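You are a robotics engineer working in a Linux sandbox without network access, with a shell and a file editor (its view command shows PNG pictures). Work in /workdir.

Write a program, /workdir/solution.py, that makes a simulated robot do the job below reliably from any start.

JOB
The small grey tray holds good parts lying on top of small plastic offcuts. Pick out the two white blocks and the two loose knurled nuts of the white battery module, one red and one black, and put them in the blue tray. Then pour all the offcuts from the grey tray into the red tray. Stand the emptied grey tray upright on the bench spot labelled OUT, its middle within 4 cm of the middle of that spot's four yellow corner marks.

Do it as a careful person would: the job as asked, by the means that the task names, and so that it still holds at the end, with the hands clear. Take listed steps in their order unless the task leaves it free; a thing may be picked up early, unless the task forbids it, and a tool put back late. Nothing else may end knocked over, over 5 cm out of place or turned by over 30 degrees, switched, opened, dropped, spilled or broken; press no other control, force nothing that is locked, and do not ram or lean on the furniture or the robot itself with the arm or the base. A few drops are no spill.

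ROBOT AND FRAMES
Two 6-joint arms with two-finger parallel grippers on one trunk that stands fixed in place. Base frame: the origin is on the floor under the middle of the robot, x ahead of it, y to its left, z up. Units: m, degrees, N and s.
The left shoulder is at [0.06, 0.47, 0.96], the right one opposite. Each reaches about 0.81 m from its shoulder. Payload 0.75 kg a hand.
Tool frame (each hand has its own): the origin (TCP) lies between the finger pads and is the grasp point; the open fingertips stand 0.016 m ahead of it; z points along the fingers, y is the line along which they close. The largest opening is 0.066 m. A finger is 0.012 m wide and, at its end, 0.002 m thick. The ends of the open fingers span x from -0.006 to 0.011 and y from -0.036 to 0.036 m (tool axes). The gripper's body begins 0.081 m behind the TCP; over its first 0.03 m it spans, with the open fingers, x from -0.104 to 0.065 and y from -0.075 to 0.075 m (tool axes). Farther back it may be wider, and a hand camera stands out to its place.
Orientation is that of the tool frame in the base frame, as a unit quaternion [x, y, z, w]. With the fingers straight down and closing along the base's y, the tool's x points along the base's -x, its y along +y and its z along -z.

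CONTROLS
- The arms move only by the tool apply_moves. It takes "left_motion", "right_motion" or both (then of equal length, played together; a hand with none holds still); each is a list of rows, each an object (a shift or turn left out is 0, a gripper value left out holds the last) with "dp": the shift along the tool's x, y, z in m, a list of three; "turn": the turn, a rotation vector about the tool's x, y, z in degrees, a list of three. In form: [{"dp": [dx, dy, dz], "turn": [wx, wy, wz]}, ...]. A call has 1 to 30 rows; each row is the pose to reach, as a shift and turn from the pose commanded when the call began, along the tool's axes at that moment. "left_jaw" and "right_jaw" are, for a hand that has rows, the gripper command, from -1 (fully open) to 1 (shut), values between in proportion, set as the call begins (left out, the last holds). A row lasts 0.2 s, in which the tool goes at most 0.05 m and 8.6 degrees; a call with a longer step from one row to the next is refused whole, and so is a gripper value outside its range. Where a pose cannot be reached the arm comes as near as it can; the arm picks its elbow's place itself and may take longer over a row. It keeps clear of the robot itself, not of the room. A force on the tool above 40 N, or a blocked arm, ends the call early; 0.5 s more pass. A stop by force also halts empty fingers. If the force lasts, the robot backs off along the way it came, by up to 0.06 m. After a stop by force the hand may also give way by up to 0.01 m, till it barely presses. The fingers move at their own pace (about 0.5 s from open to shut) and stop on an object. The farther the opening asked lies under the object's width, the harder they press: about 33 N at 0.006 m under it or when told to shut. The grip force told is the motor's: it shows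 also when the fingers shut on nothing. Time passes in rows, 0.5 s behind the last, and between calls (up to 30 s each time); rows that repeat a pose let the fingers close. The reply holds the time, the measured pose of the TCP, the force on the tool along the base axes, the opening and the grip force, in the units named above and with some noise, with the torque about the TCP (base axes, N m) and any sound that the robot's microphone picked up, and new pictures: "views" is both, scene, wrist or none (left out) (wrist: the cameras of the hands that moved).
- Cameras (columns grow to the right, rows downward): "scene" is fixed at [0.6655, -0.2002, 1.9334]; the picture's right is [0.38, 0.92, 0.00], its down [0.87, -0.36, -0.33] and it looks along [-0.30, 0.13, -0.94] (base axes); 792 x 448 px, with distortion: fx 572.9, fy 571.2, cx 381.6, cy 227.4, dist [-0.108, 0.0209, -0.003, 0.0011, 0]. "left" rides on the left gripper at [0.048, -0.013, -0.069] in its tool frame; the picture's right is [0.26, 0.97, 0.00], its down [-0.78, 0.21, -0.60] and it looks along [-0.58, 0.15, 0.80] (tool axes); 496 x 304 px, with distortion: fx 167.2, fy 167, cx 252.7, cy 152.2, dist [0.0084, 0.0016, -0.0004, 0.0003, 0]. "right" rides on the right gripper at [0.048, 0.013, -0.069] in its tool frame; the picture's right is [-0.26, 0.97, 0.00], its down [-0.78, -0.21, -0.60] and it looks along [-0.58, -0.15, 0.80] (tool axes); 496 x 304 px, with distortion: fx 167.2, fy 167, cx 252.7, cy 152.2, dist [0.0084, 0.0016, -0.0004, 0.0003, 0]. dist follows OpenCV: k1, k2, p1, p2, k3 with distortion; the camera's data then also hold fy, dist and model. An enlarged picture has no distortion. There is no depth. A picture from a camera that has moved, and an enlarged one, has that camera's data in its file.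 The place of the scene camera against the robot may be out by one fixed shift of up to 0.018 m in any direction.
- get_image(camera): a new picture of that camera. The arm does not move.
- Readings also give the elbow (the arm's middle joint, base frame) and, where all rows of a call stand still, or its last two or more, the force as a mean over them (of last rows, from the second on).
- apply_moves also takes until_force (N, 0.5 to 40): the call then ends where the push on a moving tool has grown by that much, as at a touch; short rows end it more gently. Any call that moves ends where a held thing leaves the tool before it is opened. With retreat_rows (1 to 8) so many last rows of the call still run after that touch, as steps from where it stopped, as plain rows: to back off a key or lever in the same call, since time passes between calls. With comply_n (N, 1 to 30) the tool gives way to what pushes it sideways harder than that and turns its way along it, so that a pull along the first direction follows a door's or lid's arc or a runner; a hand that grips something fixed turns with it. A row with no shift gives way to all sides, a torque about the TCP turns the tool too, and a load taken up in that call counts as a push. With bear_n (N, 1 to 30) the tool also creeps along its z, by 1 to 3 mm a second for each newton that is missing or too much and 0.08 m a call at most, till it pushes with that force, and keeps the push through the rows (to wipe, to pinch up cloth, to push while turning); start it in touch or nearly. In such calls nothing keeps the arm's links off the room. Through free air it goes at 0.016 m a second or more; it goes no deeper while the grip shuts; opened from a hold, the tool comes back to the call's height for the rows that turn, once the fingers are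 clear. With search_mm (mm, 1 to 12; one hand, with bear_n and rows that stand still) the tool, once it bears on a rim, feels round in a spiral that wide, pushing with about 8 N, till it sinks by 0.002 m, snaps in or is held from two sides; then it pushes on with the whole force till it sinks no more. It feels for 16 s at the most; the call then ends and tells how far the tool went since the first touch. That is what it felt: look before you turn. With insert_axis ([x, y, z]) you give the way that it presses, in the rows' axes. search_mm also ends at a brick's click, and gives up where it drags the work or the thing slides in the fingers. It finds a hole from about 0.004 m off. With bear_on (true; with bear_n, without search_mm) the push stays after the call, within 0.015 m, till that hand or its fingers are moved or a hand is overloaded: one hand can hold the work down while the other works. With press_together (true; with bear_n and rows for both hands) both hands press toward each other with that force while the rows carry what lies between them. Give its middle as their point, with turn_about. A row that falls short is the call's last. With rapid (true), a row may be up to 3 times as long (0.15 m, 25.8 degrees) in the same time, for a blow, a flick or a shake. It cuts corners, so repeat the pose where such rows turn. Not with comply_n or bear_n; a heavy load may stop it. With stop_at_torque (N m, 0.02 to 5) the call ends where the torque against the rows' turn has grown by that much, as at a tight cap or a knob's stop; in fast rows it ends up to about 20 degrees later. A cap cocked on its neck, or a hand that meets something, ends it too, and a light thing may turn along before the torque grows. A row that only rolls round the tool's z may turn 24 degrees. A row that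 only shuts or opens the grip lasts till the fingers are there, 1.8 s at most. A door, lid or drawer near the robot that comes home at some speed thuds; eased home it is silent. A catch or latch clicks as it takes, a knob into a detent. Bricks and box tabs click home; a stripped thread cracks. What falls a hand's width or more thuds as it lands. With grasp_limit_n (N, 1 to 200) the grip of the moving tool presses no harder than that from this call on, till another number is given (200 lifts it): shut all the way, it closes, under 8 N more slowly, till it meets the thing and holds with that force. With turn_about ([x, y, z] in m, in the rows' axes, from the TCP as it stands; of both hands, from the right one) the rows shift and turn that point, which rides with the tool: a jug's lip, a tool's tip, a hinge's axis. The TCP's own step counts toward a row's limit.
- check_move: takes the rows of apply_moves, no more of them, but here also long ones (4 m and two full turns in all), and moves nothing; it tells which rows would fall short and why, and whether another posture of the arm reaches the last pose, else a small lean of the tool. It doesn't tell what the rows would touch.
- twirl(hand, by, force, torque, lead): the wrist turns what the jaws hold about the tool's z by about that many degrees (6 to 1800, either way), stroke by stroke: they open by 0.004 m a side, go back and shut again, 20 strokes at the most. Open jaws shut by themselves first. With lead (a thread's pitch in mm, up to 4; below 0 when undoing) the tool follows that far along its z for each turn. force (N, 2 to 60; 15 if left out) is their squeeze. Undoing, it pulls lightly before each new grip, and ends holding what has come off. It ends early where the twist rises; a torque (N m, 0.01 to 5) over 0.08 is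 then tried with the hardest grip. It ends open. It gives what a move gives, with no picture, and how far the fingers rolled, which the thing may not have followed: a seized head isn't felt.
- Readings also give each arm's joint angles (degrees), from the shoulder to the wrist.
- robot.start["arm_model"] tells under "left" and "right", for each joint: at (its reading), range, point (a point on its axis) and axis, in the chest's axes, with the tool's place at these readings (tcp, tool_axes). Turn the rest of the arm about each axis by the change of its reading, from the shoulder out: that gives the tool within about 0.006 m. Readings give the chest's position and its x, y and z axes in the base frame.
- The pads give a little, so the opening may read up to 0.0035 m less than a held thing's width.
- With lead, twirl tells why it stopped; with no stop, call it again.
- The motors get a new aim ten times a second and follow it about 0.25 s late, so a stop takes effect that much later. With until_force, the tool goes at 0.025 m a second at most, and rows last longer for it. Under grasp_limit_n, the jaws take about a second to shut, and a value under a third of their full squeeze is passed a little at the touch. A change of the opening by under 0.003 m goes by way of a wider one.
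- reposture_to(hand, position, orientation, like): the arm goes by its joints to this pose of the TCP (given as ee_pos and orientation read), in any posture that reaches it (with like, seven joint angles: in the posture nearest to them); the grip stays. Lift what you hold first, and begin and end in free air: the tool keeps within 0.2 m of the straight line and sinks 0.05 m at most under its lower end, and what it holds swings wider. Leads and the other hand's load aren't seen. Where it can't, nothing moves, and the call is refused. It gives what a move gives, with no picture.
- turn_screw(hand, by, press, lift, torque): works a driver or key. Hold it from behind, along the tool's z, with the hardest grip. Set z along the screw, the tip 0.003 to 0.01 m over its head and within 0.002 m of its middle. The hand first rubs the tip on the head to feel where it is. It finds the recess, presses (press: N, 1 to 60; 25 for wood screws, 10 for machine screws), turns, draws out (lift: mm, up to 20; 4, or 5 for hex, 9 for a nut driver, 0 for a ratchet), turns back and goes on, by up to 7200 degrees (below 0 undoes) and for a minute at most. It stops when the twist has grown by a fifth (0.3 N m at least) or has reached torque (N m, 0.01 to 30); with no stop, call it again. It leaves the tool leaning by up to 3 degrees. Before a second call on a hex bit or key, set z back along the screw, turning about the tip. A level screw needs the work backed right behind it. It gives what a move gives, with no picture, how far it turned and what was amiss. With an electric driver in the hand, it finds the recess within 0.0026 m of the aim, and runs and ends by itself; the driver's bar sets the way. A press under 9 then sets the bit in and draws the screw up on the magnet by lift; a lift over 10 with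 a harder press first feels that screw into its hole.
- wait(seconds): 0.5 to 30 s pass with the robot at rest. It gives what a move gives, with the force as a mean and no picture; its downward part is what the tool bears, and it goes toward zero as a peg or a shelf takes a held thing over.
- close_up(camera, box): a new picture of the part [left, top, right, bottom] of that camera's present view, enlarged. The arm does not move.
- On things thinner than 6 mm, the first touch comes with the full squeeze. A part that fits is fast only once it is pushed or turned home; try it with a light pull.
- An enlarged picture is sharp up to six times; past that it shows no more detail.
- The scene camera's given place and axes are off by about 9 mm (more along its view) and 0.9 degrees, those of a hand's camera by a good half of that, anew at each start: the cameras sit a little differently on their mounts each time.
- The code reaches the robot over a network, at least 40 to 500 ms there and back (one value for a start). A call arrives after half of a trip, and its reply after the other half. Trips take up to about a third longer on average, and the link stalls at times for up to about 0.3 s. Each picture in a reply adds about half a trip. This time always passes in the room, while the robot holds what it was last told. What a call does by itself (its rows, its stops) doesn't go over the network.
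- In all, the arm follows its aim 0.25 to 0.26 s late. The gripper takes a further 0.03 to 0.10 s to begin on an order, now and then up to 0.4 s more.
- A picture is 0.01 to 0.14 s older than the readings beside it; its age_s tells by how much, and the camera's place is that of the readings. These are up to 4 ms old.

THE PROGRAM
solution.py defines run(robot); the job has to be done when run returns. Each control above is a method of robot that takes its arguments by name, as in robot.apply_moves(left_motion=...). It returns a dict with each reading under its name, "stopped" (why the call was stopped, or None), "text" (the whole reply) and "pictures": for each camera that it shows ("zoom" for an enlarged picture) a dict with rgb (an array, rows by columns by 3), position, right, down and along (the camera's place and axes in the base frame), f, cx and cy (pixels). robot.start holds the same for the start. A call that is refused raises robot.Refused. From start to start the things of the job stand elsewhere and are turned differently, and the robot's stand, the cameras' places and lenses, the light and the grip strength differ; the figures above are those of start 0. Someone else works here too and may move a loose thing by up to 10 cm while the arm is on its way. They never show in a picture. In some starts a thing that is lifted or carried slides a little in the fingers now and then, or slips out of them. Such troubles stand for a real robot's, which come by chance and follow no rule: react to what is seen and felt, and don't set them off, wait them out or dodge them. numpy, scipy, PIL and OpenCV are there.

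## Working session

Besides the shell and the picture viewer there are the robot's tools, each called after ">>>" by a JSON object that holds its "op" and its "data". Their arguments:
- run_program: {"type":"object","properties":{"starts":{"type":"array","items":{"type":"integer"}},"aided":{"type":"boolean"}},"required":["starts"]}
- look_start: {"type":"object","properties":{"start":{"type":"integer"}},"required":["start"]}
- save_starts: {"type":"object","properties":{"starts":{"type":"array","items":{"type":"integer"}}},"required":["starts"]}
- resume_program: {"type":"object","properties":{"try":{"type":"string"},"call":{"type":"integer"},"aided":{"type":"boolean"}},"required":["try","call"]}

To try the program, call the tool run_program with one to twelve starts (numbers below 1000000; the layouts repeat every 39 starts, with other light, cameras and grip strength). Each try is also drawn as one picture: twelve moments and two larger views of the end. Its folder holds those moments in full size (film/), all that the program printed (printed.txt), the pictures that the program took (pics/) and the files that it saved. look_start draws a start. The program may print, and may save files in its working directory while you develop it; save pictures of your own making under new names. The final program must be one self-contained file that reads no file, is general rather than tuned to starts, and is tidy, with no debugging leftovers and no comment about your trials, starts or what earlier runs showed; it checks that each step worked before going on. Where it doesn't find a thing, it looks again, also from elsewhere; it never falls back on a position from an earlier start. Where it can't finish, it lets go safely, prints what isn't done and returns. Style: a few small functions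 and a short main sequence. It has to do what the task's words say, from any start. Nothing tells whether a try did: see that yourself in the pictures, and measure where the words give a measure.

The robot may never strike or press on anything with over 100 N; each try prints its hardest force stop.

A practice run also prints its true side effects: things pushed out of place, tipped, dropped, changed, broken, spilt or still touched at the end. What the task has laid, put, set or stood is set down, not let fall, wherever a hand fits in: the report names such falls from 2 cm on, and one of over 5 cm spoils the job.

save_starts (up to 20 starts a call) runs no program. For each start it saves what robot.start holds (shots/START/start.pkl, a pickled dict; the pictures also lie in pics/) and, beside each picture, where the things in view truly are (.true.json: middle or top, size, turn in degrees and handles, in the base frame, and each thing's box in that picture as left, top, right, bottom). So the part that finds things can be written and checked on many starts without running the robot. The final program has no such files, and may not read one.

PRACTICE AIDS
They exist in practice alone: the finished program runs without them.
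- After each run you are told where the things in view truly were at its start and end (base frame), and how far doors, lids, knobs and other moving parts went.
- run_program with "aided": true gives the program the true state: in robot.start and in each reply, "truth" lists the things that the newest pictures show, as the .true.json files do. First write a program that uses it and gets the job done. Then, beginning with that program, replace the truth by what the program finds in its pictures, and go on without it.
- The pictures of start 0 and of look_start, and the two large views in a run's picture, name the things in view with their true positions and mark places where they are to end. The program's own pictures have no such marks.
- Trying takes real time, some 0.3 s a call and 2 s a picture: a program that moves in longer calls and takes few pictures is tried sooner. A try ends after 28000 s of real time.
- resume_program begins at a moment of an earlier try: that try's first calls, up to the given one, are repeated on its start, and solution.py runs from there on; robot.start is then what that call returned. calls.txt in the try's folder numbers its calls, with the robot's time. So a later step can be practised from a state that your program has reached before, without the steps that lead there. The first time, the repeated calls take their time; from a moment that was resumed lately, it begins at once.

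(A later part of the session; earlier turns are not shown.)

```bash
cd /workdir && sed -n 420,840p dev/main.py
```

```text
    return x, total, matched, np.isfinite(strength)


def silhouette(points, eye, count=80):
    """Segments in space along the outline of a convex body as an eye sees it."""
    gaze = points.mean(0) - eye
    rays = (points - eye) @ aim(bearing(gaze), np.degrees(np.arctan2(np.hypot(*gaze[:2]), -gaze[2])))
    flat = (rays[:, :2] / rays[:, 2:]).astype("f4")
    ring = cv2.convexHull(flat, returnPoints=False)[:, 0]
    ring = np.r_[ring, ring[0]]
    way = np.r_[0, np.linalg.norm(np.diff(flat[ring], axis=0), axis=1).cumsum()]
    weighted = np.c_[points[ring], np.ones(len(ring))] / rays[ring, 2:]
    spread = np.transpose([np.interp(np.linspace(0, way[-1], count + 1), way, c) for c in weighted.T])
    spread = spread[:, :3] / spread[:, 3:]
    return np.stack([spread[:-1], spread[1:]], 1)


def fit_mount(view, opening):
    """The hand camera's pose in the tool frame, from the fingers' outline in its view."""
    segments = []
    for side in (1, -1):
        corner = lambda *which: finger_point(side, opening, *which)
        for line in (np.linspace(corner(0.035, 1, 1), corner(0.002, 1, 1), 7),
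                     np.linspace(corner(0, 1, 0), corner(0, 0, 0), 5)[1:4],
                     np.linspace(corner(0.002, 0, 0), corner(0.035, 0, 0), 7)):
            segments.append(np.stack([line[:-1], line[1:]][::-side], 1))
    segments, dark = np.concatenate(segments), view.cue("dark")
    shifts = np.array(list(product(np.arange(-0.018, 0.0181, 0.0015), repeat=3)))
    ends = view.pixels(segments - shifts[:, None, None])
    out = (ends[:, :, 1] - ends[:, :, 0])[..., ::-1] * (1, -1)
    out *= 3 / np.linalg.norm(out, axis=-1, keepdims=True)
    score = np.nan_to_num(sample(dark, ends.mean(2) - out) - sample(dark, ends.mean(2) + out)).clip(-0.5, 0.7)
    mount = lambda x: pose(view.camera[:3, 3] + x[:3], turn(x[3:], 1) @ view.camera[:3, :3])
    x, _, matched, _ = fit_edges(dark, lambda _: lambda x: view.pixels(segments, mount(x)),
                                 np.r_[shifts[score.mean(1).argmax()], 0, 0, 0],
                                 np.diag(np.repeat([0.02, 0.5], 3) ** -2.0), (5, 3, 2, 2, 2), 0.08)
    return mount(x) if matched.mean() > 0.6 else None


# ---------------------------------------------------------------- the arm

class Arm:
    """One arm, moved to true poses: it allows for its joints' lag and for errors in their readings."""

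    def __init__(self, robot, side):
        self.robot, self.side, self.sign = robot, side, 1 if side == "left" else -1
        self.shoulder = np.array([0.06, 0.47 * self.sign, 0.96])
        self.mirror = np.array([-self.sign, 1, 1, -self.sign, 1, -self.sign])
        self.offsets, self.doubt = np.zeros(6), None
        self.lag, self.way = LAG.copy(), np.ones(6, int)
        self.rest = pose(self.shoulder + (0.19, 0.15 * self.sign, 0.19), aim(38 * self.sign))
        self.mount = None
        # The thing in the fingers as it lay when gripped, its pose and points in the tool frame, its width.
        self.held = self.hold = self.load = self.width = None
        self.note(robot.start)
        self.aimed = self.joints - LAG.mean(0)

    def forward(self, q):
        upper, lower = [spin(q[0]) @ pitch(a) for a in (q[1] + ELBOW_BEND, q[1] + q[2])]
        axes = lower @ spin(q[3]) @ pitch(q[4]) @ spin(q[5])
        return pose(self.shoulder + UPPER_ARM * upper[:, 2] + FOREARM * lower[:, 2] + HAND * axes[:, 2], axes)

    def inverse(self, tool, like=(0, 0, 0, 0, 60, 0)):
        wrist = tool[:3, 3] - HAND * tool[:3, 2] - self.shoulder
        span, like = np.linalg.norm(wrist), np.array(like[3:])
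        angle = lambda a, b, c: np.degrees(np.arccos(np.clip((a * a + b * b - c * c) / (2 * a * b), -1, 1)))
        lean = np.degrees(np.arccos(wrist[2] / span)) - angle(UPPER_ARM, span, FOREARM)
        bend = 180 - angle(UPPER_ARM, FOREARM, span)
        rest = (spin(bearing(wrist)) @ pitch(lean + bend)).T @ tool[:3, :3]
        euler = np.array([bearing(rest[:, 2]), np.degrees(np.arccos(rest[2, 2].clip(-1, 1))),
                          bearing(rest[2] * (-1, 1, 0))])
        change = min(wrap(euler - like), wrap(euler * (1, -1, 1) + (180, 0, 180) - like),
                     key=lambda c: abs(c).sum())
        return np.r_[bearing(wrist), lean - ELBOW_BEND, bend + ELBOW_BEND, like + change]

    def trace(self, path, like=None, slack=0, jerk=30):
        """The joint angles along a path, or None if it is out of reach or jerks the wrist round."""
        angles = []
        for tool in path:
            q = self.inverse(tool) if like is None else self.inverse(tool, like)
            if (q < LIMITS[0] - slack * SLACK[0]).any() or (q > LIMITS[1] + slack * SLACK[1]).any():
                return None
            if angles and abs(q - like).max() > jerk:
                return None
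            angles.append(like := q)
        return angles

    def reaches(self, *poses):
        return all(self.trace([tool]) for tool in poses)

    def easiest(self, poses):
        """The first pose within reach that leaves the elbow well bent, else the last one within reach."""
        choice = None
        for tool in poses:
            if angles := self.trace([tool]):
                choice = tool
                if angles[0][2] > EASY_ELBOW:
                    break
        return choice

    def outward(self, place):
        return bearing(place - self.shoulder)

    def leaned(self, tool, angle):
        """A pose with its fingers swung towards the shoulder by an angle."""
        return pose(tool[:3, 3], turn(spin(self.outward(tool[:3, 3]))[:, 1], angle) @ tool[:3, :3])

    def note(self, reply):
        self.reply, self.opening = reply, reply[f"{self.side}_width"]
        self.read = pose(reply[f"{self.side}_ee_pos"],
                         Rotation.from_quat(reply[f"{self.side}_orientation"]).as_matrix())
        self.joints = self.inverse(self.read, np.delete(reply[f"{self.side}_joint angles"], 2) * self.mirror)

    @property
    def angles(self):
        return self.joints + self.offsets

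    @property
    def tool(self):
        return self.forward(self.angles)

    @property
    def astray(self):
        """Whether the robot has changed the commanded pose that the next rows would start from."""
        return "out of reach" in self.reply["text"] or abs(self.joints - self.aimed - LAG.mean(0)).max() > 4.5

    def order(self, control, **arguments):
        try:
            self.note(control(**arguments))
        except self.robot.Refused as refusal:
            raise Trouble(f"a move is refused: {refusal}")

    def jump(self, tool, like=None):
        """Go through free air by the joints; this also fixes the pose that later rows start from."""
        q = (self.inverse(tool) if like is None else self.inverse(tool, like)) - self.offsets
        way = (q > self.joints).astype(int)
        aimed = q - self.lag[way, range(6)]
        target = self.forward(aimed)
        self.order(self.robot.reposture_to, hand=self.side, position=target[:3, 3].tolist(),
                   orientation=Rotation.from_matrix(target[:3, :3]).as_quat().tolist(),
                   like=np.insert(aimed * self.mirror, 2, 0).tolist())
        self.way, self.aimed = way, aimed

    def commands(self, path):
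        """The aims that bring the lagging joints along a path of true joint angles."""
        extreme, aims = self.joints, []
        bias = (self.joints - self.aimed - self.lag[self.way, range(6)]).clip(-0.8, 0.8)
        for q in np.subtract(path, self.offsets):
            onward = (q - extreme) * (2 * self.way - 1)
            self.way = np.where(onward < -0.12, 1 - self.way, self.way)
            extreme = np.where((onward > 0) | (onward < -0.12), q, extreme)
            aims.append(q - self.lag[self.way, range(6)] - bias * np.exp(-abs(q - self.joints) / 10))
        return aims

    def play(self, path, opening=None):
        """Send commanded poses as rows, in as many calls as it takes. Tells whether all were played."""
        jaw = {} if opening is None else {f"{self.side}_jaw": 1 - 2 * min(opening, JAW) / JAW}
        for first in range(0, len(path), 16):
            start, rows = self.forward(self.aimed), path[first:first + 16]
            motion = [dict(zip(("dp", "turn"), (v.tolist() for v in difference(start, row)))) for row in rows]
            self.order(self.robot.apply_moves, **{f"{self.side}_motion": motion}, **jaw)
            stopped, self.aimed = self.reply["stopped"], self.inverse(rows[-1], self.angles)
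            if stopped:
                self.jump(raised(self.tool, 0.015), self.angles)
            if self.held and not self.holds():
                raise Trouble(f"the {self.held.name} has slipped out")
            if stopped:
                return False
        return True

    def move(self, *poses, opening=None, step=0.03, angle=6.5):
        for attempt in range(3):
            if self.astray:
                self.jump(raised(self.tool, 0.015), self.angles)
            line = straight([self.tool, *poses], step / (1 + attempt), angle / (1 + attempt))
            path = self.trace(line, self.angles, slack=2, jerk=50)
            if path is None:
                raise Trouble("a move is out of reach")
            aims = [self.forward(q) for q in (self.aimed, *self.commands(path))]
            if self.play(straight(aims, 0.048, 7.2), opening):
                surprise = (self.joints - self.aimed - self.lag[self.way, range(6)]).clip(-0.8, 0.8)
                self.lag[self.way, range(6)] += 0.25 * surprise
                self.lag = self.lag.clip(LAG - 1.2, LAG + 1.2)
                return
            # With the elbow nearly straight, friction alone can read as a stopping force.
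            if self.angles[2] > EASY_ELBOW + 8:
                break
            poses = line[np.argmin([abs(q - self.angles).sum() for q in path]):]
        raise Trouble("a move was stopped")

    def lower(self, tool):
        """Come down on a pose slowly, taking out the last error just above it."""
        self.move(raised(tool, 0.007), step=0.012)
        if self.tool[2, 3] > tool[2, 3] + 0.019:
            raise Trouble("something is in the way of the fingers")
        self.move(tool, step=0.005)

    def grip(self, opening):
        if not self.play([self.forward(self.aimed)] * 2, opening):
            raise Trouble("the fingers were stopped")

    def grasp(self, thing, least, most):
        """Shut the fingers, and check by their opening that they hold the thing."""
        self.grip(0)
        if not least < self.opening < most:
            raise Trouble(f"the fingers have not closed on the {thing.name}")
        self.held, self.hold, self.width = thing, np.linalg.inv(self.tool) @ thing.frame, self.opening
        self.load = moved(self.hold, thing.corners())

    def holds(self):
        return self.held is not None and self.opening > 0.5 * self.width

    def overlook(self, place, distance, heading):
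        """Put the hand camera this far from a place, leaning the hand no more than reach asks for."""
        ahead = np.array([0.048 - 0.26 * distance, 0, 0.966 * distance - 0.069])
        tool = self.easiest(self.leaned(pose(place, aim(heading)), -lean) @ pose(-ahead, np.eye(3))
                            for lean in range(0, 61, 5))
        if tool is None:
            raise Trouble("the place is too far to look at")
        return tool

    def view(self, points=None):
        """A new picture from the hand, enlarged around the points if any, without fingers and load."""
        if points is None:
            picture = self.robot.get_image(camera=self.side)["pictures"][self.side]
        else:
            box = View(self.robot.start["pictures"][self.side], self.tool @ self.mount).zoom_box(points)
            picture = self.robot.close_up(camera=self.side, box=box)["pictures"]["zoom"]
        view = View(picture, self.tool @ self.mount)
        for own in (fingers(self.opening, [1]), fingers(self.opening, [-1]), self.load):
            if own is not None:
                view.hide(moved(self.tool, own))
        return view

    def calibrate(self):
        """Find the camera's mount; the brighter of two views leaves only the fingers dark."""
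        before = self.robot.start["pictures"][self.side]["rgb"]
        picture = self.robot.get_image(camera=self.side)["pictures"][self.side]
        given = np.linalg.inv(self.read) @ camera_of(picture)
        self.mount = fit_mount(View({**picture, "rgb": np.maximum(before, picture["rgb"])}, given), self.opening)
        if self.mount is None:
            raise Trouble("the fingers' outline is not clear in the hand camera")
        levers = np.transpose([self.forward(self.joints + d)[:3, 3] - self.read[:3, 3] for d in np.eye(6)])
        self.doubt = np.linalg.inv(np.eye(6) / 1.6 ** 2 + levers.T @ levers / 0.005 ** 2)

    def fit_tray(self, view, tray, leeway, reaches):
        """Fit the tray's place and the joints' offsets to its outline. Returns the tray or None."""
        hull = tray.hull()
        frame = lambda x: pose((*x[6:8], BENCH), spin(x[8]))
        camera = lambda x: np.linalg.inv(frame(x)) @ self.forward(self.joints + x[:6]) @ self.mount

        def model(near):
            segments = silhouette(hull, camera(near)[:3, 3])
            return lambda x: view.pixels(segments, camera(x))

        information = np.diag(np.r_[np.zeros(6), (leeway * np.array([1, 1, 500])) ** -2])
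        information[:6, :6] = np.linalg.inv(self.doubt + np.eye(6) * 0.12 ** 2)
        cue, least = ("olive", 0.008) if tray.kind == "grey" else (tray.kind, 0.2)
        start = np.r_[self.offsets, tray.place[:2], tray.yaw]
        x, information, matched, seen = fit_edges(view.cue(cue), model, start, information, reaches, least)
        if matched.sum() < max(8, 0.65 * seen.sum()) or apart(x[6:8], tray.place[:2]) > 3 * leeway:
            return None
        self.offsets, self.doubt = x[:6], np.linalg.inv(information)[:6, :6]
        view.camera = self.tool @ self.mount
        return Box(tray.kind, x[6:8], x[8])


# ---------------------------------------------------------------- the bench

class Bench:
    """What is known of the things on the bench, and how much room they leave."""

    def __init__(self, robot):
        self.robot, self.shift = robot, np.zeros(3)
        self.trays, self.spot, self.clutter = {}, None, None
        self.sorted, self.dropped_at, self.taken, self.delivered = [], [], Counter(), Counter()
        self.poured, self.setbacks, self.failed_grasps = False, 0, []

    def view(self, points=None):
        """A new picture from the scene camera, enlarged around the points if any."""
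        corrected = lambda picture: View(picture, pose(self.shift, np.eye(3)) @ camera_of(picture))
        if points is None:
            return corrected(self.robot.get_image(camera="scene")["pictures"]["scene"])
        box = corrected(self.robot.start["pictures"]["scene"]).zoom_box(points)
        return corrected(self.robot.close_up(camera="scene", box=box)["pictures"]["zoom"])

    def discover(self, view):
        """Search a whole view for the trays and the spot. Tells whether all are known now."""
        for kind in {"red", "blue", "grey"} - set(self.trays):
            bonus = (lambda places: red_speck_near(view, places)) if kind == "grey" else None
            if tray := find_tray(view, kind, *TRAY_AREA, bonus=bonus):
                self.trays[kind] = tray
        if self.spot is None:
            self.spot = find_spot(view, (0.6, 0), (0.25, 0.6))
        return len(self.trays) == 3 and self.spot is not None

    def look_for(self, kind):
        """Where the scene camera shows a tray now; the known tray itself if it has not left its place."""
        old = self.trays[kind]
        near = lambda places: 0.1 * (apart(places, old.place) < 0.022) - 0.3 * apart(places, old.place)
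        new = find_tray(self.view(), kind, *TRAY_AREA, old.yaw, near) or old
        return new if apart(new.place, old.place) > 0.022 or abs(new.yaw - old.yaw) > 12 else old

    def map_clutter(self, view):
        """Map the distance to the robot's base and to all large outlines beyond the trays."""
        places = grid((0.5, 0), (0.5, 1.0), 0.004, BENCH)
        for tray in self.trays.values():
            view.hide(moved(tray.frame, tray.corners()))
        image = view.at(view.log, places)
        unseen = cv2.dilate(np.isnan(image[..., 0]).astype("u1"), disc(7)) > 0
        edges = cv2.Canny((np.nan_to_num(image) * 45).astype("u1"), 14, 24) * ~unseen
        edges[places[..., 0] < np.mean([tray.place[0] for tray in self.trays.values()]) + 0.04] = 0
        edges[cv2.dilate((view.at(view.cue("yellow"), places) > 0.15).astype("u1"), disc(5)) > 0] = 0
        _, labels, stats, _ = cv2.connectedComponentsWithStats(cv2.dilate(edges, disc(5)))
        solid = (edges > 0) & (stats[labels, 2:4].max(-1) > 21) | (places[..., 0] < 0.17)
        self.clutter = cv2.distanceTransform((~solid).astype("u1"), cv2.DIST_L2, 5) * 0.004

    def to_clutter(self, points):
        cells = np.round(((points - self.shift)[..., :2] - (0, -1.0)) / 0.004).astype(int).clip(0, (250, 500))
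        return self.clutter[cells[..., 0], cells[..., 1]]

    def sorted_parts(self):
        blue = self.trays["blue"]
        return [Box(kind, moved(blue.frame, place), blue.yaw + yaw, FLOOR) for kind, place, yaw in self.sorted]

    def note_sorted(self, parts):
        blue = self.trays["blue"]
        self.sorted = [(part.kind, moved(np.linalg.inv(blue.frame), part.place), part.yaw - blue.yaw)
                       for part in parts]

    def note_left(self, thing):
        """Note where the hand has left a thing, or lost it."""
        self.dropped_at.append(thing.place)
        if thing.kind == "grey":
            self.trays["grey"] = thing
        elif self.tray_at(thing.place) is self.trays["blue"]:
            self.note_sorted([*self.sorted_parts(), thing])

    def tray_at(self, place):
        return next((tray for tray in self.trays.values() if tray.outside(place) < 0), None)

    def room(self, tool, opening, boxes, within=None):
        """The least gap between the hand and the clutter or these boxes.

        The fingers may go into any tray; below its rim they must not leave the one that they are within.
        """
        tips = fingers(opening)
        points = moved(tool, np.r_[tips, BODY])
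        gaps = np.maximum(self.to_clutter(points), points[:, 2] - CLUTTER_TOP)
        for box in boxes:
            aside = box.outside(points)
            if box.kind not in GOOD_PARTS:
                inside = -aside[:len(tips)] - WALL
                aside[:len(tips)] = inside if box is within else np.maximum(aside[:len(tips)], inside)
            gaps = np.minimum(gaps, np.maximum(aside, points[:, 2] - box.top))
        return min(gaps[:len(tips)].min(), gaps[len(tips):].min() - 0.003)

    def flying(self, tool, load, margin=0.014):
        """The lowest pose above or below this one in which hand and load clear all that is under them."""
        points = moved(tool, np.r_[BODY, load])
        ground = np.where(self.to_clutter(points) < 0.02, CLUTTER_TOP, BENCH + 0.006)
        for box in (*self.trays.values(), *self.sorted_parts()):
            ground = np.maximum(ground, box.top * (box.outside(points) < 0.022))
        return raised(tool, (ground + margin - points[:, 2]).max())

    def route(self, path, load, extra):
        """These poses, raised into an arch that clears all under it, with an extra that fades near its end."""
        extras = [extra * min(1, apart(tool[:3, 3], path[-1][:3, 3]) / 0.1) for tool in path]
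        heights = np.maximum([height_of(tool) for tool in path],
                             np.add([height_of(self.flying(tool, load)) for tool in path], extras))
        for _ in range(300):
            heights[1:-1] = np.maximum(heights[1:-1], (heights[2:] + heights[:-2]) / 2)
        return [raised(tool, height - tool[2, 3]) for tool, height in zip(path, heights)]


# ---------------------------------------------------------------- plans

def best(options):
    """The last item of the option whose first item, its cost, is least; None without options."""
    return min(options, key=lambda option: option[0], default=(None,))[-1]


def plan_grasp(bench, arm, part, others):
    """The pose, opening and width to take a part with; where room is short, the fingers may brush past."""
    block, tray, options = part.kind == "block", bench.tray_at(part.place), []
    # A hand that must lean to reach the blue tray grasps leaning, so that the part comes down flatter.
    lean = np.interp(apart(bench.trays["blue"].place, arm.shoulder), (0.6 if block else 0.7, 0.76), (0, 25))
    headings = part.yaw + np.arange(0, 360, 90) if block else bench.trays["grey"].yaw + np.arange(0, 360, 15)
    for heading, tilt, off in product(headings, range(-30, 41, 10), (0, 0.004, -0.004)):
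        axes, swing = aim(heading, tilt), abs(wrap(heading - arm.outward(part.place)))
        touch = part.place + spin(heading) @ (off, 0, 0.0115 if block else 0.0085)
        tool = pose(touch - axes @ (PAD - UP * 0.004), axes)
        if swing > 120 or not arm.reaches(tool, raised(tool, 0.05)):
            continue
        width = part.size[int(abs(wrap(heading - part.yaw, 180)) < 45)]
        failures = sum(failed[:3, 1] @ tool[:3, 1] > 0.9 for failed in bench.failed_grasps)
        cost = 5e-5 * abs(tilt - lean) + 5e-6 * swing + 0.1 * width + 0.6 * abs(off) + 0.002 * failures
        for spare in (0.0025, 0.004, 0.0055, 0.007):
            room = min(spare, bench.room(tool, width + 2 * spare, [*bench.trays.values(), *others], tray))
            if room > -0.004:
                options.append((cost - room - 0.1 * spare, (tool, width + 2 * spare, width)))
    return best(options)


def rest_at(bench, arm, place, others, gap):
    """The most upright pose that rests the load at this place of the blue tray's floor, if there is room."""
    lowest = np.r_[arm.load, fingers(arm.opening)[:4] + UP * 0.002]
    leans = [aim(arm.outward(place), tilt) for tilt in range(0, 51, 5)]
    tools = [pose(place - axes @ arm.load.mean(0), axes) for axes in leans]
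    tool = arm.easiest(raised(tool, FLOOR + 0.002 - moved(tool, lowest)[:, 2].min()) for tool in tools)
    if tool is None or not arm.trace([bench.flying(tool, lowest, 0.022)], slack=1):
        return None
    blue, load = bench.trays["blue"], moved(tool, arm.load)
    fits = blue.outside(load).max() < -WALL - 0.005 and all(part.outside(load).min() > gap for part in others)
    room = bench.room(tool, arm.opening + RELEASE, [*bench.trays.values(), *others], blue)
    return tool if fits and room > 0.002 else None


def pack(patches, shoulder):
    """As many of the (place, pose) patches as can take a part each, the outermost first."""
    middle, packed = np.mean([place for place, _ in patches], 0), []
```

```bash
cd /workdir && sed -n 840,1260p dev/main.py
```

```text
    middle, packed = np.mean([place for place, _ in patches], 0), []
    for place, tool in sorted(patches, key=lambda patch: -2 * apart(patch[0], shoulder) - apart(patch[0], middle)):
        if all(apart(place, other) > 0.042 for other, _ in packed):
            packed.append((place, tool))
    return packed


def plan_drop(bench, arm, to_come):
    """The pose that sets the load in the blue tray, as near at hand as leaves room for the parts to come."""
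    blue, others = bench.trays["blue"], bench.sorted_parts()
    spacing = lambda place: min([0.046, *(apart(place, part.place) for part in others)])
    effort = lambda place: (apart(place, bench.trays["grey"].place) + 3 * max(0.55, apart(place, arm.shoulder))
                            + 6 * max(-0.04, blue.outside(place)) - 6 * spacing(place))
    places = moved(blue.frame, grid((0, 0), np.divide(blue.size[:2], 2) - 0.022, 0.0075, 0).reshape(-1, 3))
    for gap in (0.012, 0.005):
        free = []
        for place in sorted(places, key=effort):
            if (tool := rest_at(bench, arm, place, others, gap)) is not None:
                free.append((place, tool))
                if len(packed := pack(free, arm.shoulder)) > to_come:
                    return packed[0][1]
    if free:
        return packed[0][1]
    crowded = (rest_at(bench, arm, place, [], 0) for place in sorted(places, key=spacing, reverse=True))
    return next((tool for tool in crowded if tool is not None), None)


def pour_path(bench, hold, target, heading, rise, roll, count):
    """Roll the held tray over, its lowest corner as close above the target as the hand allows."""
    size, load = SIZES["grey"], moved(hold, Box("grey", (0, 0), 0).corners())
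    tilt = np.degrees(np.arccos(-hold[2, 2]))
    down = -(aim(heading, tilt + rise, roll) @ hold[:3, :3])[2]
    spout = np.r_[np.sign(down[:2]) * (np.divide(size[:2], 2) - 0.015), size[2] + 0.03]
    path = []
    for s in np.linspace(0, 1, count):
        axes = aim(heading, tilt + s * rise, s * roll)
        path.append(bench.flying(pose(target - axes @ moved(hold, spout * min(1, 1.6 * s)), axes), load, 0.018))
    return path


def plan_pour(bench, arm, tool, hold):
    """The cost and poses of the best pour into the red tray, from this pose with this hold."""
    red, options = bench.trays["red"], {}
    side, steep = -np.sign(hold[1, 3]), 50 - np.degrees(np.arccos(-hold[2, 2]))
    targets = grid((0, 0), (0.08, 0.027), 0.027, 0).reshape(-1, 3)
    for local, swing, (rise, roll) in product(targets, range(-90, 91, 15), ((42, 155), (52, 140))):
        target = moved(red.frame, local)
        shape = (target, arm.outward(target) + swing, rise + 2 * steep, side * roll)
        first, last = pour_path(bench, hold, *shape, 2)
        if arm.reaches(first) and arm.trace([last], slack=1):
            fall = moved(last @ hold, Box("grey", (0, 0), 0).corners())[:, 2].min() - FLOOR
            around = abs(wrap(shape[1] - bearing(tool[:3, 2])))
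            cost = 20 * fall + 25 * red.outside(target) + 4 * abs(local[0]) + around / 150
            options.setdefault((swing, roll), []).append((cost, shape))
    cheapest = lambda group: sorted(group, key=lambda option: option[0])
    for cost, shape in cheapest(option for group in options.values() for option in cheapest(group)[:2]):
        path = pour_path(bench, hold, *shape, 28)
        if arm.trace(path):
            return cost, path
    return None


def plan_stand(bench, arm, hold):
    """The cost and the pose of the best way to stand the held tray on the spot."""
    options = []
    for shift, yaw in product(grid((0, 0), 0.012, 0.012, 0).reshape(-1, 3), range(0, 360, 10)):
        tray = Box("grey", bench.spot + shift, yaw)
        tool = tray.frame @ np.linalg.inv(hold)
        swing = abs(wrap(bearing(tool[:3, 2]) - arm.outward(tray.place)))
        if swing < 80 and arm.reaches(tool, raised(tool, 0.045)):
            room = min(bench.room(tool, PINCH_OPENING, [bench.trays["red"], bench.trays["blue"]]),
                       bench.to_clutter(moved(tray.frame, tray.corners())).min(), 0.03)
            if room > 0.003:
                cost = 40 * np.linalg.norm(shift) - 80 * room + abs(wrap(yaw - 90, 180)) / 60
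                options.append((cost, (cost, tool)))
    return best(options)


def plan_pinch(bench, arm, to_pour):
    """The pose that pinches a wall of the grey tray so that the rest of the job is within reach."""
    tray, options = bench.trays["grey"], []
    for side, way in product(range(4), (90, -90)):
        out = tray.yaw + 90 * side
        place = tray.place + spin(out) @ (tray.size[side % 2] / 2 - WALL / 2, 0.005 * np.sign(way), 0.036)
        tools = {tilt: pose(place, aim(out + way, tilt)) for tilt in (50, 43, 36)}
        rooms = {tilt: min(0.0025, bench.room(tool, PINCH_OPENING, bench.trays.values()))
                 for tilt, tool in tools.items()}
        tilt = max(rooms, key=rooms.get)
        tool, hold = tools[tilt], np.linalg.inv(tools[tilt]) @ tray.frame
        swing = abs(wrap(out + way - arm.outward(place)))
        if rooms[tilt] < 0 or swing > 80 or not arm.reaches(tool, raised(tool, 0.06)):
            continue
        stand = plan_stand(bench, arm, hold)
        pour = plan_pour(bench, arm, tool, hold) if to_pour else (0,)
        if pour and (stand or to_pour):
            options.append((pour[0] + (stand[0] if stand else 20) - 500 * rooms[tilt] + side % 2, tool))
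    return best(options)


# ---------------------------------------------------------------- steps

def travel(bench, arm, tool, opening=None):
    """Take the hand and its load to a pose, or as little above it as is safe."""
    load = fingers(opening or arm.opening) if arm.load is None else arm.load
    shift, twist = difference(arm.tool, tool)
    half_way = arm.tool @ pose(shift / 2, turn(twist, 0.5))
    other_way_round = [pose(half_way[:3, 3], spin(180) @ half_way[:3, :3])]
    # Dipping the fingers on the way keeps the wrist from stretching out, where it would whirl round.
    for via, extra, dip in product(([], other_way_round), (0.02, 0.01, 0), (0, 10, 20, 30, -10, -20)):
        line = [arm.tool, *straight([arm.tool, *via, tool], 0.025, 6)]
        dips = dip * np.sin(np.linspace(0, np.pi, len(line)))
        path = bench.route([arm.leaned(p, angle) for p, angle in zip(line, dips)], load, extra)
        if arm.trace(path, arm.angles, slack=2, jerk=42):
            return arm.move(*path, opening=opening if arm.load is None else None)
    raise Trouble("there is no way for the hand to its goal")


def let_go(bench, arm):
    """Open shut fingers a little and lift them clear; draw an outstretched arm in a little."""
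    if arm.held:
        frame = arm.tool @ arm.hold
        bench.note_left(Box(arm.held.kind, moved(arm.tool, arm.load.mean(0)), bearing(frame[:3, 0])))
    arm.held = arm.load = None
    if arm.reply[f"{arm.side}_grip_force"] > 1:
        arm.grip(arm.opening + RELEASE)
    clear = max(raised(arm.tool, 0.005), bench.flying(arm.tool, fingers(arm.opening), 0.024), key=height_of)
    drawn_in = pose(clear[:3, 3] - 0.02 * spin(arm.outward(clear[:3, 3]))[:, 0], clear[:3, :3])
    arm.move(*([clear] if arm.angles[2] > EASY_ELBOW else [clear, drawn_in]))


def set_down(bench, arm, tool):
    travel(bench, arm, raised(tool, 0.03))
    arm.lower(tool)
    let_go(bench, arm)


def survey(bench, arms):
    """Find the trays and the spot, from the hands too if the scene camera misses one."""
    for arm in arms:
        arm.jump(arm.rest)
    scene = bench.view()
    complete = bench.discover(scene) or bench.discover(bench.view())
    for arm, y in product(arms, (0.3, 0.0)):
        if not complete:
            place = np.array([0.5, y * arm.sign, BENCH])
            arm.jump(arm.overlook(place, 0.36, arm.outward(place)))
            picture = bench.robot.get_image(camera=arm.side)["pictures"][arm.side]
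            complete = bench.discover(View(picture, camera_of(picture)))
            arm.jump(arm.rest)
    if not complete:
        raise Trouble("the three trays and the spot are not all in sight")
    bench.map_clutter(scene)


def locate(bench, arm, kind, side=0):
    """Find a tray from above, wherever it is now; each new try looks from another side."""
    guess = bench.trays[kind]
    for attempt in range(5):
        outward, swing = arm.outward(guess.place), (0, 65, -65)[(side + attempt + bench.setbacks) % 3]
        heading = outward + wrap(guess.yaw - 90 - outward + swing, 180)
        travel(bench, arm, arm.overlook(guess.place, VIEW_FROM[kind] + 0.02 * attempt, heading), JAW)
        view = arm.view()
        found = find_tray(view, kind, guess.place, 0.14, guess.yaw)
        tray = found and arm.fit_tray(view, found, 0.02, (10, 6, 4, 3, 2.5))
        bench.trays[kind] = tray or bench.trays[kind]
        if tray and apart(tray.place, guess.place) < 0.2 * VIEW_FROM[kind]:
            return
        guess = tray or found or guess
        if not tray and attempt % 2:
            travel(bench, arm, arm.rest)
            guess = bench.look_for(kind)
    raise Trouble(f"the {kind} tray is not found again")


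def look_closely(bench, arm, kind):
    """Refine a tray's place and the arm's offsets in an enlarged view. Returns it and whether they fit."""
    old = bench.trays[kind]
    view = arm.view(moved(old.frame, old.corners() * 1.15))
    tray = arm.fit_tray(view, old, 0.004, (16, 10, 6, 4, 4))
    bench.trays[kind] = tray or old
    return view, tray is not None


def come_down(bench, arm, kind, plan, height, opening=None):
    """Lower the hand to a pose planned at a tray, after making sure that the tray has stayed in place."""
    stayed = False
    for _ in range(4):
        tool, before = plan(), bench.trays[kind]
        if tool is None:
            raise Trouble(f"there is no room or reach for the hand at the {before.name}")
        travel(bench, arm, raised(tool, height), opening)
        if look_closely(bench, arm, kind)[1] or stayed:
            return arm.lower(bench.trays[kind].frame @ np.linalg.inv(before.frame) @ tool)
        locate(bench, arm, kind)
        stayed = apart(bench.trays[kind].place, before.place) < 0.01
    raise Trouble(f"the {before.name} does not stay in place")


def parts_in(bench, arm, kind, side=0):
    """The good parts that lie in a tray, blocks first."""
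    locate(bench, arm, kind, side)
    view, tray = look_closely(bench, arm, kind)[0], bench.trays[kind]
    return [part for sort in GOOD_PARTS for part in find_parts(view, sort, tray.place, 0.6 * tray.size[0], tray)]


def offcuts_left(bench, arm):
    """Take the arm away and look into the grey tray with the scene camera."""
    travel(bench, arm, arm.rest)
    tray = bench.trays["grey"]
    view = bench.view(moved(tray.frame, tray.corners() * 1.6))
    tray = find_tray(view, "grey", tray.place, 0.024, tray.yaw)
    return tray is not None and is_littered(view, tray)


def strays(bench, arm, place):
    """The good parts that lie loose on the bench around a place."""
    place = np.r_[place[:2], BENCH]
    travel(bench, arm, arm.overlook(place, 0.28, arm.outward(place) + (0, 35, -35)[bench.setbacks % 3]), JAW)
    view = arm.view(grid(place, 0.16, 0.16, BENCH).reshape(-1, 3))
    for tray in bench.trays.values():
        view.hide(moved(tray.frame, tray.corners()))
    parts = [part for kind in GOOD_PARTS for part in find_parts(view, kind, place, 0.2)]
    return sorted((part for part in parts if bench.to_clutter(part.place) > 0.045),
                  key=lambda part: apart(part.place, place))


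def align(bench, arm):
    """Find the spot's marks from the hand, and bring the scene camera in line with that."""
    travel(bench, arm, arm.overlook(bench.spot, 0.28, arm.outward(bench.spot)))
    spot = find_spot(arm.view(), bench.spot, 0.06)
    if spot is not None:
        bench.shift += spot - bench.spot
        bench.spot = spot


def get_ready(bench, arm):
    """Bring the hand camera, the arm and the scene camera in line with each other."""
    grey = bench.trays["grey"]
    arm.jump(arm.overlook(grey.place, VIEW_FROM["grey"] + 0.04 * bench.setbacks, 25 * arm.sign * bench.setbacks))
    arm.calibrate()
    locate(bench, arm, "grey")
    align(bench, arm)
    return True


def still_missing(bench, arm):
    """The good parts that have not been taken, or that are not to be seen in the blue tray from any side."""
    sighted = Counter()
    for side in range(3):
        seen = [part for part in parts_in(bench, arm, "blue", side) if bench.taken[part.kind]]
        hidden = [old for old in bench.sorted_parts() if all(part.outside(old.place) > 0.01 for part in seen)]
        bench.note_sorted(seen + hidden)
        sighted |= Counter(part.kind for part in seen) & bench.taken
        if not (bench.delivered & GOOD_PARTS) - sighted:
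            break
    return GOOD_PARTS - sighted


def draw_out(bench, arm, part):
    """Draw a part away from the grey tray's walls, with the shut fingertips on its top."""
    tray = bench.trays["grey"]
    inward = tray.frame[:3, :2] @ -np.sign((part.place - tray.place) @ tray.frame[:3, :2])
    touch = part.place + 0.002 * inward + UP * (part.size[2] - 0.007)
    leans = [aim(arm.outward(touch), tilt) for tilt in range(0, 31, 10)]
    tool = arm.easiest(pose(touch - axes @ PAD, axes) for axes in leans)
    if tool is None:
        raise Trouble(f"the {part.name} is out of reach")
    travel(bench, arm, tool, 0)
    arm.lower(tool)
    arm.move(pose(0.014 * inward, np.eye(3)) @ tool, step=0.003)
    let_go(bench, arm)


def next_part(bench, arm, missing):
    """A missing part and the plan to take it, from the grey tray or else from the bench around."""
    for place in (None, *bench.dropped_at[-1:], bench.trays["grey"].place, bench.trays["blue"].place):
        parts = parts_in(bench, arm, "grey") if place is None else strays(bench, arm, place)
        wanted = [part for part in parts if missing[part.kind]]
        for part in wanted:
            if plan := plan_grasp(bench, arm, part, [other for other in parts if other is not part]):
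                return part, plan
        if wanted and place is None:
            draw_out(bench, arm, wanted[bench.setbacks % len(wanted)])
            raise Trouble("a part lay too close to the walls to be grasped")
    raise Trouble(f"no {' or '.join(missing)} is found where the fingers can take it")


def take(bench, arm, part, plan):
    """Grasp a part after a second look from just above it."""
    tool, opening, width = plan
    bench.failed_grasps.append(tool)
    travel(bench, arm, tool, opening)
    in_tray, around = bench.tray_at(part.place), moved(part.frame, part.corners() * (4, 4, 1))
    view = look_closely(bench, arm, "grey")[0] if in_tray else arm.view(around)
    again = find_parts(view, part.kind, part.place, 0.04 if in_tray else 0.06, in_tray and bench.trays["grey"])
    seen = best((np.linalg.norm(new.place - part.place), new) for new in again)
    if seen is None or np.linalg.norm(seen.place - part.place) > (0.012 if in_tray else 0.025):
        raise Trouble(f"the {part.name} is not where it was seen")
    arm.lower(pose(seen.place - part.place, np.eye(3)) @ tool)
    arm.grasp(Box(part.kind, seen.place, part.yaw, part.place[2]), 0.01, width + 0.005)
    bench.taken[part.kind] += 1
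    arm.move(bench.flying(arm.tool, arm.load, 0.018))
    bench.failed_grasps.clear()


def sort_parts(bench, arm):
    """Move one more good part to the blue tray, or tell that all are seen there."""
    missing = still_missing(bench, arm)
    if missing:
        part, plan = next_part(bench, arm, missing)
        take(bench, arm, part, plan)
        come_down(bench, arm, "blue", lambda: plan_drop(bench, arm, sum(missing.values()) - 1), 0.03)
        bench.delivered[part.kind] += 1
        let_go(bench, arm)
    return not missing


def pinch(bench, arm, to_pour):
    """Pinch a wall of the grey tray."""
    come_down(bench, arm, "grey", lambda: plan_pinch(bench, arm, to_pour), 0, PINCH_OPENING)
    arm.grasp(bench.trays["grey"], 0.0008, 0.006)
    del bench.trays["grey"]


def pour(bench, arm):
    """Empty the held tray into the red one and turn it upright again."""
    for _ in range(3):
        plan = plan_pour(bench, arm, arm.tool, arm.hold)
        if plan is None:
            raise Trouble("the red tray is out of reach with this hold")
        path = plan[1]
        travel(bench, arm, path[0])
        before, bench.trays["red"] = bench.trays["red"], bench.look_for("red")
        if bench.trays["red"] is before:
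            break
    arm.move(*path)
    arm.move(*path[-2:-5:-1], *path[-3:])
    bench.poured = True
    arm.move(*path[::-1])


def clear_tray(bench, arm):
    """Pour the grey tray out and stand it on the spot, or tell that it is seen there empty."""
    if not bench.poured:
        locate(bench, arm, "red")
    locate(bench, arm, "grey")
    look_closely(bench, arm, "grey")
    full = not bench.poured or offcuts_left(bench, arm)
    if not full and np.linalg.norm(bench.trays["grey"].place - bench.spot) < 0.028:
        return True
    pinch(bench, arm, full)
    if full:
        pour(bench, arm)
    plan = plan_stand(bench, arm, arm.hold)
    if plan is None:
        raise Trouble("the spot is out of reach with this hold")
    set_down(bench, arm, plan[1])
    return False


def withdraw(bench, arm):
    travel(bench, arm, arm.rest)
    return True


def put_back(bench, arm):
    """Set what is held down where it was taken, or else as low as it goes here, and lift the hand clear."""
    with suppress(Trouble):
        if arm.holds():
            return set_down(bench, arm, arm.held.frame @ np.linalg.inv(arm.hold))
    with suppress(Trouble):
        if arm.holds():
            arm.move(min(arm.tool, bench.flying(arm.tool, arm.load, 0), key=height_of))
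    with suppress(Trouble):
        let_go(bench, arm)


def persist(step, bench, arm, rounds):
    """Repeat a step till it tells that its goal is reached; after trouble, put back what is held."""
    for _ in range(rounds):
        try:
            done = step(bench, arm)
            bench.setbacks = 0
            if done:
                return True
        except Trouble as trouble:
            print("Setback:", trouble)
            bench.setbacks += 1
            put_back(bench, arm)
    return False


def work(bench, arm):
    """Do the steps of the job in their order."""
    if not persist(get_ready, bench, arm, 4):
        raise Trouble("nothing is sorted or poured, as the hand camera can't be brought in line")
    if not persist(sort_parts, bench, arm, 18):
        print("Not done: not all good parts are seen in the blue tray")
        if GOOD_PARTS - bench.delivered:
            raise Trouble("nothing is poured, as a good part may still be in the grey tray")
    if not persist(clear_tray, bench, arm, 6):
        raise Trouble("the grey tray is not seen empty on the spot")


def run(robot):
    bench, arms, arm = Bench(robot), [Arm(robot, side) for side in ("left", "right")], None
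    try:
        survey(bench, arms)
        arm = arms[int(bench.trays["grey"].place[1] < 0)]
        work(bench, arm)
    except Trouble as trouble:
        print("Not done:", trouble)
    if arm and not persist(withdraw, bench, arm, 3):
        print("Not done: the arm is not back at rest")
```

```bash
cd /workdir && ls runs | tail -20 && ls runs/031_start141 && sed -n 90,115p runs/031_start141/calls.txt && cat runs/031_start141/printed.txt | head -30 && cat dev/peek.py && cat dev/tail.py
```

```text
029_start136
030_start59
030_start62
030_start64
030_start67
031_start139
031_start140
031_start141
031_start142
031_start143
031_start144
031_start145
031_start146
031_start147
031_start148
031_start149
031_start150
032_start141
033_start141
034_start141
calls.txt
film
film.png
pics
printed.txt
solution.py
90 132.3 s apply_moves
91 133.8 s apply_moves
92 134.0 s get_image
93 138.2 s apply_moves
94 138.3 s get_image
95 138.8 s close_up
96 144.4 s apply_moves
97 144.6 s close_up
98 146.0 s apply_moves
99 147.1 s apply_moves
100 148.3 s apply_moves
101 152.1 s apply_moves
102 152.2 s get_image
103 156.5 s apply_moves
104 159.8 s apply_moves
105 162.1 s apply_moves
106 165.9 s apply_moves
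107 169.2 s apply_moves
108 173.2 s apply_moves
109 174.2 s apply_moves
110 175.3 s apply_moves
111 176.6 s apply_moves
112 177.8 s apply_moves
113 179.9 s apply_moves
114 180.1 s get_image
115 180.7 s close_up
import numpy as np
def run(robot):
    s = robot.start
    print({k: s[k] for k in ("clock", "left_ee_pos", "left_orientation", "left_width", "left_joint angles")}, [l for l in s["text"].split("\n") if "heard" in l or "reach" in l])
    robot.get_image(camera="left")
    robot.close_up(camera="scene", box=[330, 150, 630, 330])


# ---- development logging
import pickle as _pk, traceback as _tb, time as _time
np.set_printoptions(precision=1, suppress=True, linewidth=220)
_LOG, _LINES = [], []
def _say(*a):
    _LINES.append(' '.join(str(x) for x in a))
class _Rb:
    def __init__(s, r): s.r, s.start, s.Refused, s.clock = r, r.start, r.Refused, 0
    def __getattr__(s, n):
        def f(**k):
            o = getattr(s.r, n)(**k); s.clock = o.get('clock', s.clock); _LOG.append((n, k, o)); return o
        return f
def _wrap(owner, name, show):
    g = owner if isinstance(owner, dict) else None
    f = g[name] if g else getattr(owner, name)
    def w(*a, **k):
        t = _time.process_time()
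        try: r = f(*a, **k)
        except Trouble as e:
            _say('#%d' % len(_LOG), name, 'TROUBLE', e); raise
        s = show(r, *a, **k)
        if s is not None: _say('#%d' % len(_LOG), '%.0fs' % _R[0].clock, name, s, ('cpu %.1f' % (_time.process_time() - t)) * (_time.process_time() - t > 1.5))
        return r
    if g: g[name] = w
    else: setattr(owner, name, w)
_R = [None]
_bx = lambda b: 'None' if b is None else '%s%s%.0f' % (b.kind, b.place[:2] * 1e3, b.yaw)
_tl = lambda t: 'None' if t is None else '%s h%.0f t%.0f' % (t[:3, 3] * 1e3, bearing(t[:3, 2] - t[:3, 0]), np.degrees(np.arccos(np.clip(-t[2, 2], -1, 1))))
_err = lambda arm, t: 'err %s %s F%s' % ((arm.tool[:3, 3] - t[:3, 3]) * 1e3, difference(t, arm.tool)[1], np.round(arm.reply[arm.side + '_ft_force']).astype(int))
G = globals()
_wrap(Arm, 'move', lambda r, arm, *p, **k: _tl(p[-1]) + ' ' + _err(arm, p[-1]) + ' w%.1f' % (arm.opening * 1e3))
_wrap(Arm, 'jump', lambda r, arm, t, *a: _tl(t) + ' ' + _err(arm, t))
_wrap(Arm, 'grip', lambda r, arm, o: '%.1f -> %.1f %s' % (o * 1e3, arm.opening * 1e3, _tl(arm.tool)))
_wrap(Arm, 'calibrate', lambda r, arm: str(arm.mount[:3, 3] * 1e3))
_wrap(Arm, 'fit_tray', lambda r, arm, *a: _bx(r) + ' off %s' % arm.offsets)
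_wrap(Bench, 'look_for', lambda r, b, k: '%s %s' % (r is not b.trays[k], _bx(r)))
_wrap(Bench, 'discover', lambda r, b, v: ' '.join(map(_bx, b.trays.values())) + ' spot %s' % (None if b.spot is None else b.spot[:2] * 1e3))
_wrap(G, 'find_parts', lambda r, v, k, *a: ' '.join(map(_bx, r)) if r else None)
_wrap(G, 'align', lambda r, b, *a: 'shift %s spot %s' % (b.shift * 1e3, b.spot * 1e3))
_wrap(G, 'plan_grasp', lambda r, *a: 'None' if r is None else _tl(r[0]) + ' o%.0f' % (r[1] * 1e3))
_wrap(G, 'plan_drop', lambda r, *a: _tl(r))
_wrap(G, 'plan_pinch', lambda r, *a: _tl(r))
_wrap(G, 'let_go', lambda *a: '')
_wrap(G, 'look_closely', lambda *a: None)
_wrap(Arm, 'lower', lambda *a: None)
_wrap(Arm, 'play', lambda *a, **k: None)
_travel = travel
def travel(bench, arm, tool, opening=None):
    try: return _travel(bench, arm, tool, opening)
    except Trouble as e:
        _say('travel TROUBLE', e, _tl(arm.tool), arm.angles, '->', _tl(tool), arm.inverse(tool)); raise
_run = run
def run(robot):
    _R[0] = r = _Rb(robot)
    try: _run(r)
    except Exception: print(_tb.format_exc()[-900:])
    finally:
        open('log.txt', 'w').write('\n'.join(_LINES) + '\n')
        _pk.dump((robot.start, _LOG), open('log.pkl', 'wb'))
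        print('calls', len(_LOG), 'clock', r.clock)
```

```bash
cd /workdir && ls runs/031_start141/pics | tail -30; ls runs/031_start141/film; for d in 032 033 034; do ls runs/${d}_start141 runs/${d}_start141/pics; cat runs/${d}_start141/printed.txt; done; cat dev/mont.py; cat dev/build.sh
```

```text
086_zoom.json
086_zoom.png
088_left.json
088_left.png
089_zoom.json
089_zoom.png
092_zoom.json
092_zoom.png
099_zoom.json
099_zoom.png
106_left.json
106_left.png
107_zoom.json
107_zoom.png
110_left.json
110_left.png
113_left.json
113_left.png
114_zoom.json
114_zoom.png
116_zoom.json
116_zoom.png
122_scene.json
122_scene.png
136_left.json
136_left.png
137_zoom.json
137_zoom.png
141_zoom.json
141_zoom.png
00_0s.png
01_10s.png
02_31s.png
03_44s.png
04_58s.png
05_79s.png
06_92s.png
07_110s.png
08_127s.png
09_146s.png
10_173s.png
11_189s.png
runs/032_start141:
calls.txt
film
film.png
pics
printed.txt
solution.py

runs/032_start141/pics:
126_left.json
126_left.png
127_zoom.json
127_zoom.png
{'clock': 156.5, 'left_ee_pos': [0.3585, 0.4074, 1.0522], 'left_orientation': [0.474, 0.663, 0.404, 0.415], 'left_width': 0.002, 'left_joint angles': [39.2, -36.6, 0.0, 149.8, -85.7, 44.7, 24.1]} []
runs/033_start141:
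calls.txt
film
film.png
pics
printed.txt
solution.py

runs/033_start141/pics:
127_left.json
127_left.png
128_zoom.json
128_zoom.png
{'clock': 159.6, 'left_ee_pos': [0.3498, 0.298, 1.044], 'left_orientation': [0.667, 0.243, 0.693, 0.125], 'left_width': 0.002, 'left_joint angles': [65.7, -7.2, 0.0, 144.3, -100.5, 79.8, -12.0]} []
runs/034_start141:
calls.txt
film
film.png
pics
printed.txt
solution.py

runs/034_start141/pics:
122_left.json
122_left.png
123_zoom.json
123_zoom.png
{'clock': 148.3, 'left_ee_pos': [0.3766, 0.1687, 0.9082], 'left_orientation': [-0.051, 0.911, -0.018, 0.408], 'left_width': 0.002, 'left_joint angles': [61.0, 12.2, 0.0, 119.4, -68.2, 45.0, 117.1]} []
import sys
from PIL import Image
def mont(files,out,cols=2,scale=1.0):
    ims=[Image.open(f).convert('RGB') if isinstance(f,str) else Image.fromarray(f) for f in files]
    ims=[i.resize((int(i.width*scale),int(i.height*scale)),Image.BICUBIC) for i in ims]
    w=max(i.width for i in ims);h=max(i.height for i in ims)
    W=Image.new('RGB',(w*cols,h*((len(ims)+cols-1)//cols)))
    for j,i in enumerate(ims): W.paste(i,((j%cols)*w,(j//cols)*h))
    W.save(out)
if __name__=='__main__':
    mont(sys.argv[4:],sys.argv[1],int(sys.argv[2]),float(sys.argv[3]))
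cd /workdir; if [ "$1" = final ]; then cp dev/main.py solution.py; else cat dev/main.py dev/tail.py > solution.py; fi; python -c "import ast;ast.parse(open('/workdir/solution.py').read())"
```

View /workdir/runs/031_start141/film.png

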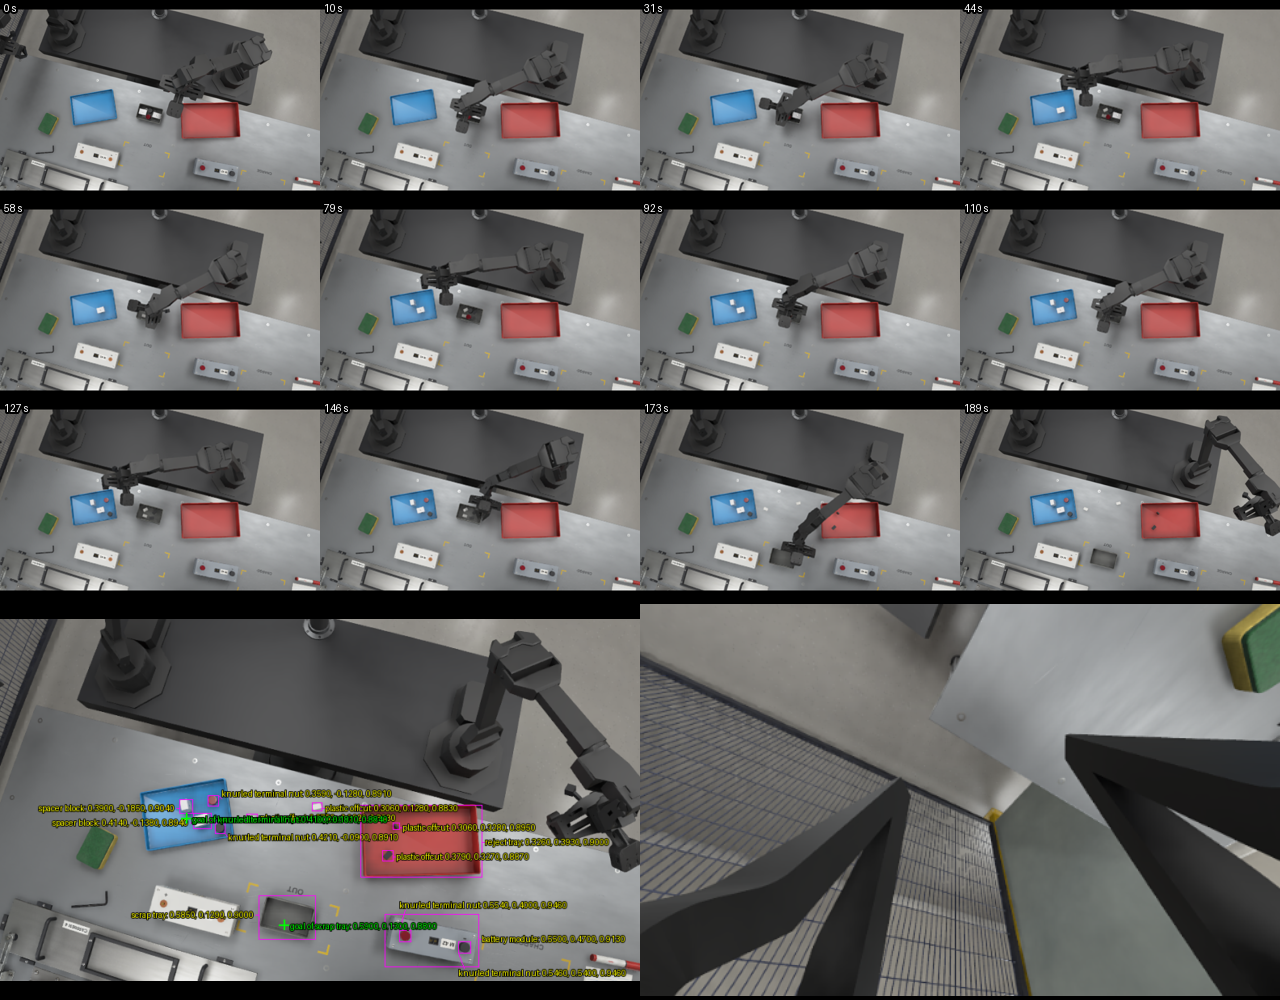

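```bash
cd /workdir && sh dev/build.sh
```

```text
(no output)
```

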